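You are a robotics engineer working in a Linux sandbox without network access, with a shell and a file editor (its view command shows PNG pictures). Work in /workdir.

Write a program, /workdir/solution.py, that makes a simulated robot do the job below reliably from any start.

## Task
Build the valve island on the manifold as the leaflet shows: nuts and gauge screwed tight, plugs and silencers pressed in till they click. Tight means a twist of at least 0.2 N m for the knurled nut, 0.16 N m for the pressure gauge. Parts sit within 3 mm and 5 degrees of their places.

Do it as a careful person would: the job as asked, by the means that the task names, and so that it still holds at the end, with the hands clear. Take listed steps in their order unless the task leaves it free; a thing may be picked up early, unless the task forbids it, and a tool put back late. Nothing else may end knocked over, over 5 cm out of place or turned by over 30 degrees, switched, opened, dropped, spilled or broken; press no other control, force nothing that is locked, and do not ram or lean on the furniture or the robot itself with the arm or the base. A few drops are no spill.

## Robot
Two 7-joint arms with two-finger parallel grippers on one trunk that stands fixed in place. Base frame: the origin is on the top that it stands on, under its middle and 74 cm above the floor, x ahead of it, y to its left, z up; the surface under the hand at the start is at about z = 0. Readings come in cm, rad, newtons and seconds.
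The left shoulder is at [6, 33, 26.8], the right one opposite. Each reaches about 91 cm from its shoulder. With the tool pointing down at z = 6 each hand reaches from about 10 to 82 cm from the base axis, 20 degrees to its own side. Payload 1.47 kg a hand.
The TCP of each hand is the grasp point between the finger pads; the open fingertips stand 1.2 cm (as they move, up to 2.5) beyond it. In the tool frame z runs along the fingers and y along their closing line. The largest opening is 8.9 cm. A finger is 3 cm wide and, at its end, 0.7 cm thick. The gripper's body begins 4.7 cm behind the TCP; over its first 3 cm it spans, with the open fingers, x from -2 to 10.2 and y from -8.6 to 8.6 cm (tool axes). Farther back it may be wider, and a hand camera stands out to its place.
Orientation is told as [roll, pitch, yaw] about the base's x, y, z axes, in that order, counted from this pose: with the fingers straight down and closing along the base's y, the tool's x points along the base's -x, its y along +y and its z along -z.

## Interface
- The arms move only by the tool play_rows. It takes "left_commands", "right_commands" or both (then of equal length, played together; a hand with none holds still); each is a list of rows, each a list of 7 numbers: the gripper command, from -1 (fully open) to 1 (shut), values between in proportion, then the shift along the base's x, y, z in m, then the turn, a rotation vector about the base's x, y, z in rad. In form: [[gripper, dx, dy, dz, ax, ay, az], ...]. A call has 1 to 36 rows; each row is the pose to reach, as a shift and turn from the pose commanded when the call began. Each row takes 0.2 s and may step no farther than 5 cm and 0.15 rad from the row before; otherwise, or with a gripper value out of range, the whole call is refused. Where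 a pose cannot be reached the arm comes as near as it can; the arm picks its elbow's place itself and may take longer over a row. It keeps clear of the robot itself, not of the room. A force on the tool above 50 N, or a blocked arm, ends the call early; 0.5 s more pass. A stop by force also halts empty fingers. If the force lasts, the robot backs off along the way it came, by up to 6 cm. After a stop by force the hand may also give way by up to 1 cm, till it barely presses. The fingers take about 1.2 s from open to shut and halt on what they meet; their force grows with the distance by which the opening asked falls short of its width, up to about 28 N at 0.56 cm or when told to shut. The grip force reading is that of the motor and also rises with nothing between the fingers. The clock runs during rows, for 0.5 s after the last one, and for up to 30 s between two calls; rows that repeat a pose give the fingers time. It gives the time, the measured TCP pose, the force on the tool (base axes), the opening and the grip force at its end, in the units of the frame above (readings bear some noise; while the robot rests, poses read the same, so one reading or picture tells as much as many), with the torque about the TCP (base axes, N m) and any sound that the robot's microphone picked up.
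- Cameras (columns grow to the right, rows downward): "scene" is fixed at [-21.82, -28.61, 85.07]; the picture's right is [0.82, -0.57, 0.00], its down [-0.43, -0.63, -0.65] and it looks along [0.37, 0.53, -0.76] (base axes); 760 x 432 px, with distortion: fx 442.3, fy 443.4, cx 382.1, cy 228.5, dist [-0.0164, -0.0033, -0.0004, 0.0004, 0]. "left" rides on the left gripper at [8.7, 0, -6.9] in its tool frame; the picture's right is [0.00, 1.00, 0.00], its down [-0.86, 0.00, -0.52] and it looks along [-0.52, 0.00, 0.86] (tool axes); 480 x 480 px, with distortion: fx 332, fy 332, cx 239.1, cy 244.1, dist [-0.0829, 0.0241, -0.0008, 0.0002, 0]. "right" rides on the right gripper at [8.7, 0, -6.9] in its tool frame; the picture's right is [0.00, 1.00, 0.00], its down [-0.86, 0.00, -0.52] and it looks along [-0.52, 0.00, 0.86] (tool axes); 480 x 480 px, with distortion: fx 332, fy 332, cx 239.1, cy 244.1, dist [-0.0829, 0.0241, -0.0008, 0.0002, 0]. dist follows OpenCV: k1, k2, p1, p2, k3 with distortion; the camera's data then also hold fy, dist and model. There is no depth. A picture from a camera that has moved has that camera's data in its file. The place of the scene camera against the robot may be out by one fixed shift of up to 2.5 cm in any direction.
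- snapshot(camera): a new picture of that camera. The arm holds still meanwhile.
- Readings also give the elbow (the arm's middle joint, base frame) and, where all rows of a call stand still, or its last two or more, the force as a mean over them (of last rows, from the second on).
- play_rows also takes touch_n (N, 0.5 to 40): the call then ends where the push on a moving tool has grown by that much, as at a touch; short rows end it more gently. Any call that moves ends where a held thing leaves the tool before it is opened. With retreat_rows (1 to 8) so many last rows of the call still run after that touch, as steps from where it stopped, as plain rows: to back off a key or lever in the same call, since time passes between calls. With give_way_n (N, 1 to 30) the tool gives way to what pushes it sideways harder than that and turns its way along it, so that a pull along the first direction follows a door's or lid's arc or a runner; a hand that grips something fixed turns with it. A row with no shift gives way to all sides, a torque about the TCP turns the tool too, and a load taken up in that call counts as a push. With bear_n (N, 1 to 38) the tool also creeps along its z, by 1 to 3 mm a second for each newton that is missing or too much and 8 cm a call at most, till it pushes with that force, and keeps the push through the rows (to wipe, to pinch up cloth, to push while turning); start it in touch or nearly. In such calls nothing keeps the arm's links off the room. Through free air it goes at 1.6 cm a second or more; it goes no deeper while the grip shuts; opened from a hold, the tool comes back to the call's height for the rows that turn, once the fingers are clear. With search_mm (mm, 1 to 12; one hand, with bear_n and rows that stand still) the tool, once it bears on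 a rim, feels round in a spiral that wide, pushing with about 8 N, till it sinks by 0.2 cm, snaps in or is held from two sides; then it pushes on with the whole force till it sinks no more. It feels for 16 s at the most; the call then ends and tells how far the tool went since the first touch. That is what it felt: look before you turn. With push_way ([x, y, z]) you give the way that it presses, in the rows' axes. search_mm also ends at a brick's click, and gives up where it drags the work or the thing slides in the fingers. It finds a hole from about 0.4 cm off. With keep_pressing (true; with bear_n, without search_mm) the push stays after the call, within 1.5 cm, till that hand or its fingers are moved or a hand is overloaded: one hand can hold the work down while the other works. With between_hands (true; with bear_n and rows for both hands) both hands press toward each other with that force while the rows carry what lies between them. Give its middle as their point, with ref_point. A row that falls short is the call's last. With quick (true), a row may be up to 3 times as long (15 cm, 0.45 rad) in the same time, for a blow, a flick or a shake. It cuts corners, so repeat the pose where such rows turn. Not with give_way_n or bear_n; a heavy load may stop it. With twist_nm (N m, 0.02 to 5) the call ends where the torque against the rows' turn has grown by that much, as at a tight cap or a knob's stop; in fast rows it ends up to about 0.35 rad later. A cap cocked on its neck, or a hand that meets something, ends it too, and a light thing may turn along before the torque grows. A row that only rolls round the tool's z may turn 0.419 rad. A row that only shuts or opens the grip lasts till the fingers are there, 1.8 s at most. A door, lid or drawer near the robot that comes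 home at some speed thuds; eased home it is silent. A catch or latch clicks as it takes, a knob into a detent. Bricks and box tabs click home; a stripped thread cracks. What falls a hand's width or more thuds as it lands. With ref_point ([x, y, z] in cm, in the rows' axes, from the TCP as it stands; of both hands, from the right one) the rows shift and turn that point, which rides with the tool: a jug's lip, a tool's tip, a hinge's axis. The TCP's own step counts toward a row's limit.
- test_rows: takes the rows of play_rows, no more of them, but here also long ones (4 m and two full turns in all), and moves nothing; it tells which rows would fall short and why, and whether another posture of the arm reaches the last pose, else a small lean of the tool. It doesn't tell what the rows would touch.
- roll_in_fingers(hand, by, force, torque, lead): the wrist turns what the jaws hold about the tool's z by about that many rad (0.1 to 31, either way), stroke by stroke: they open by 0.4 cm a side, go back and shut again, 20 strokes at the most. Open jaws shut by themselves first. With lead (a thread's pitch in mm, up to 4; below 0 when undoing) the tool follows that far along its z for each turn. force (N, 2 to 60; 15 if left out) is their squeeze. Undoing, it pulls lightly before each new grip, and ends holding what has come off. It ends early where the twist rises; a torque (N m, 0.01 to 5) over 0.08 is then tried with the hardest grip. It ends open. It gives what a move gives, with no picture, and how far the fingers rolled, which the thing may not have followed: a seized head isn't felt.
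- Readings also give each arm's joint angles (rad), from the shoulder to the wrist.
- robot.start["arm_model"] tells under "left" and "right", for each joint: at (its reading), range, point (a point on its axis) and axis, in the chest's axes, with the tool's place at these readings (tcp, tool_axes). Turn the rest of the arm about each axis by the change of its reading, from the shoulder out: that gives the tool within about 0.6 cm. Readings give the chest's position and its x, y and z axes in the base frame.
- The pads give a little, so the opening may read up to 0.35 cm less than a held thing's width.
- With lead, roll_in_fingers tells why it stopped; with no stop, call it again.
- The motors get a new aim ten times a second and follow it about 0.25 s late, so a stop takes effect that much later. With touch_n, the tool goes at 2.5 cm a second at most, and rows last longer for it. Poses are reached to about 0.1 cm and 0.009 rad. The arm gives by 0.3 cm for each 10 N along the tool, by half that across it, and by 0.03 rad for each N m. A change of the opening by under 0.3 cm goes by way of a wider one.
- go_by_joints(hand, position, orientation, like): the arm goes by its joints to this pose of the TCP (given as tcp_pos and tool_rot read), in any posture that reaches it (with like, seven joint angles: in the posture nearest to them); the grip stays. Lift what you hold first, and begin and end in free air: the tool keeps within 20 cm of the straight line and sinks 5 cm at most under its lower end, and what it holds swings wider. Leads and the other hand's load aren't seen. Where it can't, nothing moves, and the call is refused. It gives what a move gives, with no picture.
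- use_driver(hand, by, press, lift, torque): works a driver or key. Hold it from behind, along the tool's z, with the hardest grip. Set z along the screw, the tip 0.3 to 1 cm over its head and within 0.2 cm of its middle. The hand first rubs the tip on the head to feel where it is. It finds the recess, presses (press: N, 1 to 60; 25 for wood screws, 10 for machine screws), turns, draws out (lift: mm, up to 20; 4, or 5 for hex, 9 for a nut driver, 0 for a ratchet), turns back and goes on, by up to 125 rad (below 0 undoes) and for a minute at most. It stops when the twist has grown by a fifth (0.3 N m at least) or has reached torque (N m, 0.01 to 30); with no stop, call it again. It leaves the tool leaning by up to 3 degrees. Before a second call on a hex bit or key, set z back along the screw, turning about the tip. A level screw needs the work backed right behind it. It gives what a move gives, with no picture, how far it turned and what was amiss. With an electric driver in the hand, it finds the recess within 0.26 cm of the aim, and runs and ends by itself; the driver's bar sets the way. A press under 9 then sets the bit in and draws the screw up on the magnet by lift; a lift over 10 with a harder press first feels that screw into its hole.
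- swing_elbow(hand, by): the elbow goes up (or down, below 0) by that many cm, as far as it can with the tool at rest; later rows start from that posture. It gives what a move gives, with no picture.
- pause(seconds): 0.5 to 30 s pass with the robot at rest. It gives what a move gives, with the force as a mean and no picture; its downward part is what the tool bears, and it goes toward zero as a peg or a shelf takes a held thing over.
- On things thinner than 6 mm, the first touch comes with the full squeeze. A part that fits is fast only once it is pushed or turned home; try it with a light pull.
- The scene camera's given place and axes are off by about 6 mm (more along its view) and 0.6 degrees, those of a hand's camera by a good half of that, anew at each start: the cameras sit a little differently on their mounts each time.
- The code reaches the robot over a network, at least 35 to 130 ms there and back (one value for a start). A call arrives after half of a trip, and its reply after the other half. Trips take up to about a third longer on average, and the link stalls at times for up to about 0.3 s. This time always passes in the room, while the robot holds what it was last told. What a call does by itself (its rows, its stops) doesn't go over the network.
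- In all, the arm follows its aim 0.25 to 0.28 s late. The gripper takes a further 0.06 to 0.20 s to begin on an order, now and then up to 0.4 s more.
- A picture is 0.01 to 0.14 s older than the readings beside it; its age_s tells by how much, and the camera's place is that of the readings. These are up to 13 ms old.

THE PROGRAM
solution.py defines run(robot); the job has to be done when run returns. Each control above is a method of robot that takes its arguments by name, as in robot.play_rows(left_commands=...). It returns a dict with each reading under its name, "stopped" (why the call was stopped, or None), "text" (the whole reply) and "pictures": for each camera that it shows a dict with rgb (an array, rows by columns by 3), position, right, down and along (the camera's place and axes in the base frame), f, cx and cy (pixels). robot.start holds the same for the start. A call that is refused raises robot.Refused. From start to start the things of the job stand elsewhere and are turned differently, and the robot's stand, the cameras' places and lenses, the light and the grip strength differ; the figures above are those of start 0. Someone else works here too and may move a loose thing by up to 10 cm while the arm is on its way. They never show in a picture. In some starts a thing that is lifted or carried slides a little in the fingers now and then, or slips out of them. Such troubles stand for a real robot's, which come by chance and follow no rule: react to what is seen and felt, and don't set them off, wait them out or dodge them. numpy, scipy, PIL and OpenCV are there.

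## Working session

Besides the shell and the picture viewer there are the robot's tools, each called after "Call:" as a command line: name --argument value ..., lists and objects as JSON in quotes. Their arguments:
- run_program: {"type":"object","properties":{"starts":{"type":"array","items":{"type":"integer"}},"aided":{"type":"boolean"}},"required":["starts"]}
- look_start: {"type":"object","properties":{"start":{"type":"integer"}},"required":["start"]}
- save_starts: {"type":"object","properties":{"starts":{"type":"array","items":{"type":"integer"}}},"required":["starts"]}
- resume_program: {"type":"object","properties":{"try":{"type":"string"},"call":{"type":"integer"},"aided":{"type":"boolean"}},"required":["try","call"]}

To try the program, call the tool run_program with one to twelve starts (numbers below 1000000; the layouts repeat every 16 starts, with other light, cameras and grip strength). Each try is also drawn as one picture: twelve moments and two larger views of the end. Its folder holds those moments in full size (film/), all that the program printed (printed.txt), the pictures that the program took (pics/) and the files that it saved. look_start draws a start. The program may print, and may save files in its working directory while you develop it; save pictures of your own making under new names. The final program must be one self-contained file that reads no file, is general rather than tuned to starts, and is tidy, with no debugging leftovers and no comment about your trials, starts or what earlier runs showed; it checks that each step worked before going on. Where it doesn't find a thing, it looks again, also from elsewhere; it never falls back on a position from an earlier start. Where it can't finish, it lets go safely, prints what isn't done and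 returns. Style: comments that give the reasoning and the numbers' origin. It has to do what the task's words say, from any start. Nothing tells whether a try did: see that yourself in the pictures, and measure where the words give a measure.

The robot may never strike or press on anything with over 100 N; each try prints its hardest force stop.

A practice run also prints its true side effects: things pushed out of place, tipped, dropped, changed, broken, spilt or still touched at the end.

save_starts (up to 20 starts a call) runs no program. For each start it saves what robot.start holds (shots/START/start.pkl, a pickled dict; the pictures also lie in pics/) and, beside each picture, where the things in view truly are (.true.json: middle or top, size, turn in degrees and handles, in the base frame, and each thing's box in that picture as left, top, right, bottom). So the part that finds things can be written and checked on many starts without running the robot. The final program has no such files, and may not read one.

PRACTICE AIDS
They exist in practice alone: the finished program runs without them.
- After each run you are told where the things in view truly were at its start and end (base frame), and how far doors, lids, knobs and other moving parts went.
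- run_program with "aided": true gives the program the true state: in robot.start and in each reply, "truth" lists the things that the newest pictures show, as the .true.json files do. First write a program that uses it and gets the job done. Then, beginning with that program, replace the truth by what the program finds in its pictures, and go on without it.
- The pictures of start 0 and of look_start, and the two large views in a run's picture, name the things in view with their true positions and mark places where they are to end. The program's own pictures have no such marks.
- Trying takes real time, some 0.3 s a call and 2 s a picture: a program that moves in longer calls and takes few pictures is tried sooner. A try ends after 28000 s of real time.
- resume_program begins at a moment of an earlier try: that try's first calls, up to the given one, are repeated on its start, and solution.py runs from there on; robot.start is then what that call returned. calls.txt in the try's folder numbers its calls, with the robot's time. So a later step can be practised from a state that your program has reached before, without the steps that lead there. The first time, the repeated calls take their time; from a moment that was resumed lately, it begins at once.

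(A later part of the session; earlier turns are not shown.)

Call:
run_program --starts '[16,17,18,19,20,21,22,23]' --aided true

```text
start 16: the program crashed; ended at 14 s after 8 calls; force stops 0; side effects: none; picture: runs/014_start16/film.png
truly, at the start (base frame, cm): blue lift valve middle [34.8, 36.2, 1.8], turned -104.0 degrees; black coil middle [31.1, 46.7, 1.4], turned 67.0 degrees; gold stroke valve middle [33.1, 24.6, 1.8], turned -4.0 degrees; black coil middle [15.7, 49.9, 1.4], turned -26.0 degrees; black coil middle [40.6, 49.0, 1.4], turned -51.0 degrees; blue lift valve middle [6.8, 52.1, 1.8], turned -136.0 degrees; black coil middle [28.0, 65.0, 1.4], turned 53.0 degrees; knurled nut middle [26.2, -1.6, 2.8], turned -75.0 degrees; grey plug middle [8.9, 8.0, 1.6], turned -60.0 degrees; knurled nut middle [19.1, -5.4, 2.8], turned -67.0 degrees; grey plug middle [10.8, -18.4, 1.6], turned 100.0 degrees; knurled nut middle [21.7, -10.3, 2.8], turned -104.0 degrees; grey plug middle [29.0, 11.6, 1.6], turned 61.0 degrees; knurled nut middle [28.4, -10.9, 2.8], turned -122.0 degrees; grey plug middle [40.9, -6.0, 1.6], turned 156.0 degrees; white silencer middle [48.5, -7.4, 2.3], turned 5.0 degrees
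truly, at the end (base frame, cm): blue lift valve middle [34.8, 36.2, 1.8], turned -104.0 degrees; black coil middle [31.1, 46.7, 1.4], turned 67.0 degrees; gold stroke valve middle [33.1, 24.6, 1.8], turned -4.0 degrees; black coil middle [15.7, 49.9, 1.4], turned -26.0 degrees; black coil middle [40.6, 49.0, 1.4], turned -51.0 degrees; black coil middle [28.0, 65.0, 1.4], turned 53.0 degrees; knurled nut middle [26.2, -1.6, 2.8], turned -75.0 degrees; grey plug middle [8.9, 8.0, 1.6], turned -60.0 degrees; knurled nut middle [19.1, -5.4, 2.8], turned -67.0 degrees; grey plug middle [10.8, -18.4, 1.6], turned 100.0 degrees; knurled nut middle [21.7, -10.3, 2.8], turned -104.0 degrees; grey plug middle [29.0, 11.6, 1.6], turned 61.0 degrees; knurled nut middle [28.4, -10.9, 2.8], turned -122.0 degrees; grey plug middle [40.9, -6.0, 1.6], turned 156.0 degrees; white silencer middle [48.5, -7.4, 2.3], turned 5.0 degrees; white silencer middle [28.8, 26.0, 2.3], turned 18.0 degrees
Traceback (most recent call last):
  File "solution.py", line 638, in run
    view(R,(36,-30,54),math.pi); view(R,(28,-4,54),math.pi+0.5); R.travel(R.tucked(0.0))
    ~~~~^^^^^^^^^^^^^^^^^^^^^^^
  File "solution.py", line 637, in view
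    h.travel(q[0]); h.look('over')
    ~~~~~~~~^^^^^^
  File "solution.py", line 579, in travel
    self.go(joints)
    ~~~~~~~^^^^^^^^
  File "solution.py", line 605, in go
    raise Trouble(f"the {self.name} arm stopped on its way: {reply['stopped']}")
<run_path>.Trouble: the right arm stopped on its way: stopped (right hand): the arm was blocked (forearm on something outside); the commanded pose is now the measured one

start 17: the program crashed; ended at 11 s after 7 calls; force stops 0; side effects: none; picture: runs/014_start17/film.png
truly, at the start (base frame, cm): blue lift valve middle [38.5, -16.0, 1.8], turned 159.0 degrees; black coil middle [35.6, 0.2, 1.4], turned -151.0 degrees; gold stroke valve middle [30.9, 23.5, 1.8], turned -88.0 degrees; black coil middle [42.1, 10.5, 1.4], turned -40.0 degrees; gold stroke valve middle [29.4, 32.8, 1.8], turned -37.0 degrees; black coil middle [49.3, 20.0, 1.4], turned 110.0 degrees; blue lift valve middle [8.8, -7.0, 1.8], turned 164.0 degrees; black coil middle [28.1, 11.4, 1.4], turned 107.0 degrees; knurled nut middle [35.7, -49.9, 2.8], turned -102.0 degrees; grey plug middle [20.1, -67.3, 1.6], turned 166.0 degrees; knurled nut middle [24.2, -53.5, 2.8], turned -100.0 degrees; knurled nut middle [29.5, -55.1, 2.8], turned -113.0 degrees; grey plug middle [38.6, -39.8, 1.6], turned -21.0 degrees; knurled nut middle [35.3, -55.6, 2.8], turned -81.0 degrees; grey plug middle [41.0, -63.2, 1.6], turned -97.0 degrees; white silencer middle [30.5, -42.6, 2.3], turned 178.0 degrees
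truly, at the end (base frame, cm): blue lift valve middle [38.5, -16.0, 1.8], turned 159.0 degrees; black coil middle [35.6, 0.2, 1.4], turned -151.0 degrees; gold stroke valve middle [30.9, 23.5, 1.8], turned -88.0 degrees; black coil middle [42.1, 10.5, 1.4], turned -40.0 degrees; gold stroke valve middle [29.4, 32.8, 1.8], turned -37.0 degrees; black coil middle [49.3, 20.0, 1.4], turned 110.0 degrees; blue lift valve middle [8.8, -7.0, 1.8], turned 164.0 degrees; black coil middle [28.1, 11.4, 1.4], turned 107.0 degrees; knurled nut middle [35.7, -49.9, 2.8], turned -102.0 degrees; grey plug middle [20.1, -67.3, 1.6], turned 166.0 degrees; knurled nut middle [24.2, -53.5, 2.8], turned -100.0 degrees; grey plug middle [18.6, -15.3, 1.1], turned -168.0 degrees; knurled nut middle [29.5, -55.1, 2.8], turned -113.0 degrees; grey plug middle [38.6, -39.8, 1.6], turned -21.0 degrees; knurled nut middle [35.3, -55.6, 2.8], turned -81.0 degrees; grey plug middle [41.0, -63.2, 1.6], turned -97.0 degrees
Traceback (most recent call last):
  File "solution.py", line 638, in run
    view(R,(36,-30,54),math.pi); view(R,(28,-4,54),math.pi+0.5); R.travel(R.tucked(0.0))
                                 ~~~~^^^^^^^^^^^^^^^^^^^^^^^^^^
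  File "solution.py", line 637, in view
    h.travel(q[0]); h.look('over')
    ~~~~~~~~^^^^^^
  File "solution.py", line 575, in travel
    raise Trouble(f"the {self.name} arm finds no clear way")
<run_path>.Trouble: the right arm finds no clear way

start 18: the program crashed; ended at 11 s after 7 calls; force stops 0; side effects: none; picture: runs/014_start18/film.png
truly, at the start (base frame, cm): blue lift valve middle [40.9, 2.6, 1.8], turned 91.0 degrees; black coil middle [11.7, -5.4, 1.4], turned -60.0 degrees; black coil middle [41.4, -17.7, 1.4], turned -89.0 degrees; gold stroke valve middle [4.6, 12.5, 1.8], turned -176.0 degrees; black coil middle [18.4, 24.7, 1.4], turned 133.0 degrees; blue lift valve middle [50.6, 8.5, 1.8], turned -2.0 degrees; black coil middle [30.3, 33.4, 1.4], turned -93.0 degrees; knurled nut middle [34.7, -49.4, 2.8], turned -95.0 degrees; grey plug middle [41.9, -48.4, 1.8], turned -21.0 degrees; knurled nut middle [28.3, -49.7, 2.8], turned -92.0 degrees; grey plug middle [13.3, -48.6, 1.6], turned 175.0 degrees; knurled nut middle [27.4, -57.4, 2.8], turned -56.0 degrees; grey plug middle [17.7, -68.9, 1.6], turned 85.0 degrees; knurled nut middle [23.2, -49.9, 2.8], turned -93.0 degrees; grey plug middle [40.9, -39.8, 1.6], turned 99.0 degrees; white silencer middle [19.0, -57.5, 2.3], turned -23.0 degrees
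truly, at the end (base frame, cm): blue lift valve middle [40.9, 2.6, 1.8], turned 91.0 degrees; black coil middle [11.7, -5.4, 1.4], turned -60.0 degrees; gold stroke valve middle [10.3, -19.4, 1.8], turned -13.0 degrees; black coil middle [41.4, -17.7, 1.4], turned -89.0 degrees; gold stroke valve middle [4.6, 12.5, 1.8], turned -176.0 degrees; black coil middle [18.4, 24.7, 1.4], turned 133.0 degrees; blue lift valve middle [50.6, 8.5, 1.8], turned -2.0 degrees; black coil middle [30.3, 33.4, 1.4], turned -93.0 degrees; knurled nut middle [34.7, -49.4, 2.8], turned -95.0 degrees; grey plug middle [41.9, -48.4, 1.8], turned -21.0 degrees; knurled nut middle [28.3, -49.7, 2.8], turned -92.0 degrees; grey plug middle [13.3, -48.6, 1.6], turned 175.0 degrees; knurled nut middle [27.4, -57.4, 2.8], turned -56.0 degrees; grey plug middle [17.7, -68.9, 1.6], turned 85.0 degrees; knurled nut middle [23.2, -49.9, 2.8], turned -93.0 degrees; grey plug middle [40.9, -39.8, 1.6], turned 99.0 degrees
Traceback (most recent call last):
  File "solution.py", line 638, in run
    view(R,(36,-30,54),math.pi); view(R,(28,-4,54),math.pi+0.5); R.travel(R.tucked(0.0))
                                 ~~~~^^^^^^^^^^^^^^^^^^^^^^^^^^
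  File "solution.py", line 637, in view
    h.travel(q[0]); h.look('over')
    ~~~~~~~~^^^^^^
  File "solution.py", line 575, in travel
    raise Trouble(f"the {self.name} arm finds no clear way")
<run_path>.Trouble: the right arm finds no clear way

start 19: the program crashed; ended at 14 s after 7 calls; force stops 0; side effects: none; picture: runs/014_start19/film.png
truly, at the start (base frame, cm): blue lift valve middle [38.4, 54.1, 1.8], turned 23.0 degrees; gold stroke valve middle [39.5, 37.5, 1.8], turned 25.0 degrees; black coil middle [24.5, 42.2, 1.4], turned 163.0 degrees; gold stroke valve middle [18.7, 58.9, 1.8], turned 82.0 degrees; black coil middle [36.7, 70.5, 1.4], turned -148.0 degrees; blue lift valve middle [49.0, 42.2, 1.8], turned -77.0 degrees; black coil middle [54.0, 58.6, 1.4], turned -119.0 degrees; knurled nut middle [37.0, -1.1, 2.8], turned -85.0 degrees; grey plug middle [48.5, -2.5, 1.6], turned -150.0 degrees; knurled nut middle [39.7, -9.8, 2.8], turned -73.0 degrees; grey plug middle [43.6, 17.1, 1.6], turned -33.0 degrees; knurled nut middle [31.7, -3.9, 2.8], turned -105.0 degrees; grey plug middle [40.2, 11.0, 1.6], turned -82.0 degrees; knurled nut middle [34.6, -14.1, 2.8], turned -78.0 degrees; grey plug middle [23.0, -3.2, 1.6], turned 163.0 degrees; white silencer middle [22.1, 7.0, 2.3], turned 158.0 degrees
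truly, at the end (base frame, cm): blue lift valve middle [38.4, 54.1, 1.8], turned 23.0 degrees; black coil middle [17.4, 26.1, 1.4], turned -60.0 degrees; gold stroke valve middle [39.5, 37.5, 1.8], turned 25.0 degrees; black coil middle [24.5, 42.2, 1.4], turned 163.0 degrees; gold stroke valve middle [18.7, 58.9, 1.8], turned 82.0 degrees; black coil middle [36.7, 70.5, 1.4], turned -148.0 degrees; blue lift valve middle [49.0, 42.2, 1.8], turned -77.0 degrees; black coil middle [54.0, 58.6, 1.4], turned -119.0 degrees; knurled nut middle [37.0, -1.1, 2.8], turned -85.0 degrees; grey plug middle [48.5, -2.5, 1.6], turned -150.0 degrees; knurled nut middle [39.7, -9.8, 2.8], turned -73.0 degrees; grey plug middle [43.6, 17.1, 1.6], turned -33.0 degrees; knurled nut middle [31.7, -3.9, 2.8], turned -105.0 degrees; grey plug middle [40.2, 11.0, 1.6], turned -82.0 degrees; knurled nut middle [34.6, -14.1, 2.8], turned -78.0 degrees; grey plug middle [23.0, -3.2, 1.6], turned 163.0 degrees
Traceback (most recent call last):
  File "solution.py", line 638, in run
    view(R,(36,-30,54),math.pi); view(R,(28,-4,54),math.pi+0.5); R.travel(R.tucked(0.0))
    ~~~~^^^^^^^^^^^^^^^^^^^^^^^
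  File "solution.py", line 637, in view
    h.travel(q[0]); h.look('over')
    ~~~~~~~~^^^^^^
  File "solution.py", line 579, in travel
    self.go(joints)
    ~~~~~~~^^^^^^^^
  File "solution.py", line 605, in go
    raise Trouble(f"the {self.name} arm stopped on its way: {reply['stopped']}")
<run_path>.Trouble: the right arm stopped on its way: stopped (right hand): the arm was blocked (forearm on something outside); the commanded pose is now the measured one

start 20: the program crashed; ended at 11 s after 7 calls; force stops 0; side effects: none; picture: runs/014_start20/film.png
truly, at the start (base frame, cm): blue lift valve middle [46.9, 29.2, 1.8], turned -170.0 degrees; black coil middle [36.4, -3.0, 1.4], turned -148.0 degrees; black coil middle [24.8, 5.1, 1.4], turned -84.0 degrees; gold stroke valve middle [14.4, 7.0, 1.8], turned 87.0 degrees; black coil middle [55.0, 10.8, 1.4], turned 140.0 degrees; blue lift valve middle [2.0, 11.9, 1.8], turned 94.0 degrees; black coil middle [32.4, 28.7, 1.4], turned -133.0 degrees; knurled nut middle [24.3, -47.5, 2.8], turned -100.0 degrees; grey plug middle [13.3, -45.4, 1.6], turned 25.0 degrees; knurled nut middle [28.7, -50.2, 2.8], turned -100.0 degrees; grey plug middle [14.3, -50.8, 1.6], turned -117.0 degrees; knurled nut middle [24.3, -60.2, 2.8], turned -70.0 degrees; grey plug middle [42.8, -50.5, 1.6], turned -172.0 degrees; knurled nut middle [23.4, -54.7, 2.8], turned -76.0 degrees; grey plug middle [31.2, -41.5, 1.6], turned 83.0 degrees; white silencer middle [41.4, -23.5, 2.3], turned 116.0 degrees
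truly, at the end (base frame, cm): blue lift valve middle [46.9, 29.2, 1.8], turned -170.0 degrees; black coil middle [36.4, -3.0, 1.4], turned -148.0 degrees; gold stroke valve middle [12.4, -6.5, 1.8], turned 120.0 degrees; black coil middle [24.8, 5.1, 1.4], turned -84.0 degrees; gold stroke valve middle [14.4, 7.0, 1.8], turned 87.0 degrees; black coil middle [55.0, 10.8, 1.4], turned 140.0 degrees; blue lift valve middle [2.0, 11.9, 1.8], turned 94.0 degrees; black coil middle [32.4, 28.7, 1.4], turned -133.0 degrees; knurled nut middle [24.3, -47.5, 2.8], turned -100.0 degrees; grey plug middle [13.3, -45.4, 1.6], turned 25.0 degrees; knurled nut middle [28.7, -50.2, 2.8], turned -100.0 degrees; grey plug middle [14.3, -50.8, 1.6], turned -117.0 degrees; knurled nut middle [24.3, -60.2, 2.8], turned -70.0 degrees; grey plug middle [42.8, -50.5, 1.6], turned -172.0 degrees; knurled nut middle [23.4, -54.7, 2.8], turned -76.0 degrees; grey plug middle [31.2, -41.5, 1.6], turned 83.0 degrees
Traceback (most recent call last):
  File "solution.py", line 638, in run
    view(R,(36,-30,54),math.pi); view(R,(28,-4,54),math.pi+0.5); R.travel(R.tucked(0.0))
                                 ~~~~^^^^^^^^^^^^^^^^^^^^^^^^^^
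  File "solution.py", line 637, in view
    h.travel(q[0]); h.look('over')
    ~~~~~~~~^^^^^^
  File "solution.py", line 575, in travel
    raise Trouble(f"the {self.name} arm finds no clear way")
<run_path>.Trouble: the right arm finds no clear way

start 21: the program crashed; ended at 14 s after 7 calls; force stops 0; side effects: none; picture: runs/014_start21/film.png
truly, at the start (base frame, cm): blue lift valve middle [40.2, 52.2, 1.8], turned -54.0 degrees; black coil middle [41.2, 41.0, 1.4], turned -14.0 degrees; black coil middle [42.6, 26.0, 1.4], turned 62.0 degrees; gold stroke valve middle [62.6, 46.9, 1.8], turned -180.0 degrees; black coil middle [50.4, 64.2, 1.4], turned -58.0 degrees; blue lift valve middle [28.3, 70.1, 1.8], turned 153.0 degrees; black coil middle [19.3, 42.8, 1.4], turned 176.0 degrees; knurled nut middle [37.7, -2.2, 2.8], turned -91.0 degrees; knurled nut middle [36.6, -6.7, 2.8], turned -94.0 degrees; grey plug middle [28.5, -24.6, 1.6], turned -103.0 degrees; knurled nut middle [31.9, -6.2, 2.8], turned -109.0 degrees; grey plug middle [46.9, -20.4, 1.6], turned -119.0 degrees; knurled nut middle [35.6, -15.8, 2.8], turned -97.0 degrees; grey plug middle [22.5, -16.5, 1.1], turned -112.0 degrees; white silencer middle [33.9, -24.1, 2.3], turned 10.0 degrees; white silencer middle [43.0, 16.1, 2.3], turned -142.0 degrees
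truly, at the end (base frame, cm): blue lift valve middle [40.2, 52.2, 1.8], turned -54.0 degrees; black coil middle [41.2, 41.0, 1.4], turned -14.0 degrees; black coil middle [42.6, 26.0, 1.4], turned 62.0 degrees; gold stroke valve middle [62.6, 46.9, 1.8], turned -180.0 degrees; black coil middle [50.4, 64.2, 1.4], turned -58.0 degrees; blue lift valve middle [28.3, 70.1, 1.8], turned 153.0 degrees; black coil middle [19.3, 42.8, 1.4], turned 176.0 degrees; knurled nut middle [37.7, -2.2, 2.8], turned -91.0 degrees; grey plug middle [17.8, 30.2, 1.6], turned 49.0 degrees; knurled nut middle [36.6, -6.7, 2.8], turned -94.0 degrees; grey plug middle [28.5, -24.6, 1.6], turned -103.0 degrees; knurled nut middle [31.9, -6.2, 2.8], turned -109.0 degrees; grey plug middle [46.9, -20.4, 1.6], turned -119.0 degrees; knurled nut middle [35.6, -15.8, 2.8], turned -97.0 degrees; grey plug middle [22.5, -16.5, 1.1], turned -112.0 degrees; white silencer middle [33.9, -24.1, 2.3], turned 10.0 degrees
Traceback (most recent call last):
  File "solution.py", line 638, in run
    view(R,(36,-30,54),math.pi); view(R,(28,-4,54),math.pi+0.5); R.travel(R.tucked(0.0))
    ~~~~^^^^^^^^^^^^^^^^^^^^^^^
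  File "solution.py", line 637, in view
    h.travel(q[0]); h.look('over')
    ~~~~~~~~^^^^^^
  File "solution.py", line 579, in travel
    self.go(joints)
    ~~~~~~~^^^^^^^^
  File "solution.py", line 605, in go
    raise Trouble(f"the {self.name} arm stopped on its way: {reply['stopped']}")
<run_path>.Trouble: the right arm stopped on its way: stopped (right hand): the arm was blocked; the commanded pose is now the measured one

start 22: the program crashed; ended at 13 s after 7 calls; force stops 0; side effects: none; picture: runs/014_start22/film.png
truly, at the start (base frame, cm): blue lift valve middle [34.3, 36.5, 1.8], turned 76.0 degrees; black coil middle [31.5, 13.2, 1.4], turned 1.0 degrees; gold stroke valve middle [15.1, -4.1, 1.8], turned 14.0 degrees; black coil middle [41.6, 2.6, 1.4], turned 174.0 degrees; gold stroke valve middle [6.5, 18.2, 1.8], turned -173.0 degrees; black coil middle [18.1, 14.3, 1.4], turned 48.0 degrees; blue lift valve middle [8.9, 6.8, 1.8], turned -170.0 degrees; black coil middle [56.1, 4.3, 1.4], turned -112.0 degrees; knurled nut middle [24.2, -37.1, 2.8], turned -93.0 degrees; grey plug middle [12.6, -14.4, 1.6], turned -96.0 degrees; knurled nut middle [33.8, -42.8, 2.8], turned -81.0 degrees; grey plug middle [33.3, -27.3, 1.6], turned -86.0 degrees; knurled nut middle [30.4, -48.2, 2.8], turned -99.0 degrees; grey plug middle [42.2, -49.2, 1.6], turned 65.0 degrees; knurled nut middle [27.8, -42.6, 2.8], turned -93.0 degrees; grey plug middle [42.2, -41.6, 1.1], turned 106.0 degrees
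truly, at the end (base frame, cm): blue lift valve middle [34.3, 36.5, 1.8], turned 76.0 degrees; black coil middle [31.5, 13.2, 1.4], turned 1.0 degrees; gold stroke valve middle [15.1, -4.1, 1.8], turned 14.0 degrees; black coil middle [41.6, 2.6, 1.4], turned 174.0 degrees; gold stroke valve middle [6.5, 18.2, 1.8], turned -173.0 degrees; black coil middle [18.1, 14.3, 1.4], turned 48.0 degrees; blue lift valve middle [8.9, 6.8, 1.8], turned -170.0 degrees; black coil middle [56.1, 4.3, 1.4], turned -112.0 degrees; knurled nut middle [24.2, -37.1, 2.8], turned -93.0 degrees; grey plug middle [12.6, -14.4, 1.6], turned -96.0 degrees; knurled nut middle [33.8, -42.8, 2.8], turned -81.0 degrees; grey plug middle [33.3, -27.3, 1.6], turned -86.0 degrees; knurled nut middle [30.4, -48.2, 2.8], turned -99.0 degrees; grey plug middle [42.2, -49.2, 1.6], turned 65.0 degrees; knurled nut middle [27.8, -42.6, 2.8], turned -93.0 degrees; grey plug middle [42.2, -41.6, 1.1], turned 106.0 degrees
Traceback (most recent call last):
  File "solution.py", line 638, in run
    view(R,(36,-30,54),math.pi); view(R,(28,-4,54),math.pi+0.5); R.travel(R.tucked(0.0))
                                 ~~~~^^^^^^^^^^^^^^^^^^^^^^^^^^
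  File "solution.py", line 637, in view
    h.travel(q[0]); h.look('over')
    ~~~~~~~~^^^^^^
  File "solution.py", line 575, in travel
    raise Trouble(f"the {self.name} arm finds no clear way")
<run_path>.Trouble: the right arm finds no clear way

start 23: the program crashed; ended at 2 s after 2 calls; force stops 0; side effects: none; picture: runs/014_start23/film.png
truly, at the start (base frame, cm): blue lift valve middle [41.5, -7.0, 1.8], turned -66.0 degrees; black coil middle [39.1, 3.7, 1.4], turned -85.0 degrees; gold stroke valve middle [27.2, 21.2, 1.8], turned 27.0 degrees; black coil middle [21.0, 37.0, 1.4], turned -55.0 degrees; gold stroke valve middle [8.6, 7.9, 1.8], turned 122.0 degrees; black coil middle [42.0, 14.2, 1.4], turned 16.0 degrees; blue lift valve middle [11.6, 16.9, 1.8], turned -55.0 degrees; black coil middle [40.4, 27.7, 1.4], turned -1.0 degrees; knurled nut middle [24.2, -35.7, 2.8], turned -87.0 degrees; grey plug middle [42.5, -50.4, 1.6], turned -84.0 degrees; knurled nut middle [24.2, -46.8, 2.8], turned -91.0 degrees; grey plug middle [32.8, -58.7, 1.8], turned 171.0 degrees; knurled nut middle [29.5, -43.7, 2.8], turned -116.0 degrees; grey plug middle [15.1, -49.0, 1.6], turned 130.0 degrees; knurled nut middle [35.8, -49.1, 2.8], turned -58.0 degrees; grey plug middle [33.9, -27.5, 1.6], turned -63.0 degrees
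truly, at the end (base frame, cm): blue lift valve middle [41.5, -7.0, 1.8], turned -66.0 degrees; black coil middle [39.1, 3.7, 1.4], turned -85.0 degrees; gold stroke valve middle [27.2, 21.2, 1.8], turned 27.0 degrees; black coil middle [21.0, 37.0, 1.4], turned -55.0 degrees; gold stroke valve middle [8.6, 7.9, 1.8], turned 122.0 degrees; black coil middle [42.0, 14.2, 1.4], turned 16.0 degrees; blue lift valve middle [11.6, 16.9, 1.8], turned -55.0 degrees; black coil middle [40.4, 27.7, 1.4], turned -1.0 degrees; knurled nut middle [24.2, -35.7, 2.8], turned -87.0 degrees; grey plug middle [42.5, -50.4, 1.6], turned -84.0 degrees; knurled nut middle [24.2, -46.8, 2.8], turned -91.0 degrees; grey plug middle [32.8, -58.7, 1.8], turned 171.0 degrees; knurled nut middle [29.5, -43.7, 2.8], turned -116.0 degrees; grey plug middle [15.1, -49.0, 1.6], turned 130.0 degrees; knurled nut middle [35.8, -49.1, 2.8], turned -58.0 degrees; grey plug middle [33.9, -27.5, 1.6], turned -63.0 degrees
Traceback (most recent call last):
  File "solution.py", line 631, in run
    h.travel(h.tucked(0.0))
    ~~~~~~~~^^^^^^^^^^^^^^^
  File "solution.py", line 575, in travel
    raise Trouble(f"the {self.name} arm finds no clear way")
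<run_path>.Trouble: the right arm finds no clear way
```

```bash
cd /workdir; ls dev dev/src runs; wc -l dev/src/*.py dev/c1.py
```

```text
dev:
ba0.py
ba1.py
build.py
c1.py
cal10.pkl
e1.py
e10.py
e11.py
e12.py
e2.py
e3.py
e4.py
e5.py
e6.py
e7.py
e8.py
e9.py
explib.py
kin0.py
layouts.pkl
lib.py
links.py
mk.sh
mont.py
pm.py
src
vis0.py

dev/src:
00_head.py
05_debug.py
10_geometry.py
20_arm.py
30_picture.py
50_motion.py

runs:
002_start0
003_start0
004_start0
004_start1
004_start5
004_start7
005_start10
006_start10
007_start10
008_start10
009_start10
010_start10
011_start10
012_start10
013_start10
014_start16
014_start17
014_start18
014_start19
014_start20
014_start21
014_start22
014_start23
   17 dev/src/00_head.py
   19 dev/src/05_debug.py
  151 dev/src/10_geometry.py
  166 dev/src/20_arm.py
   64 dev/src/30_picture.py
  198 dev/src/50_motion.py
   25 dev/c1.py
  640 total
```

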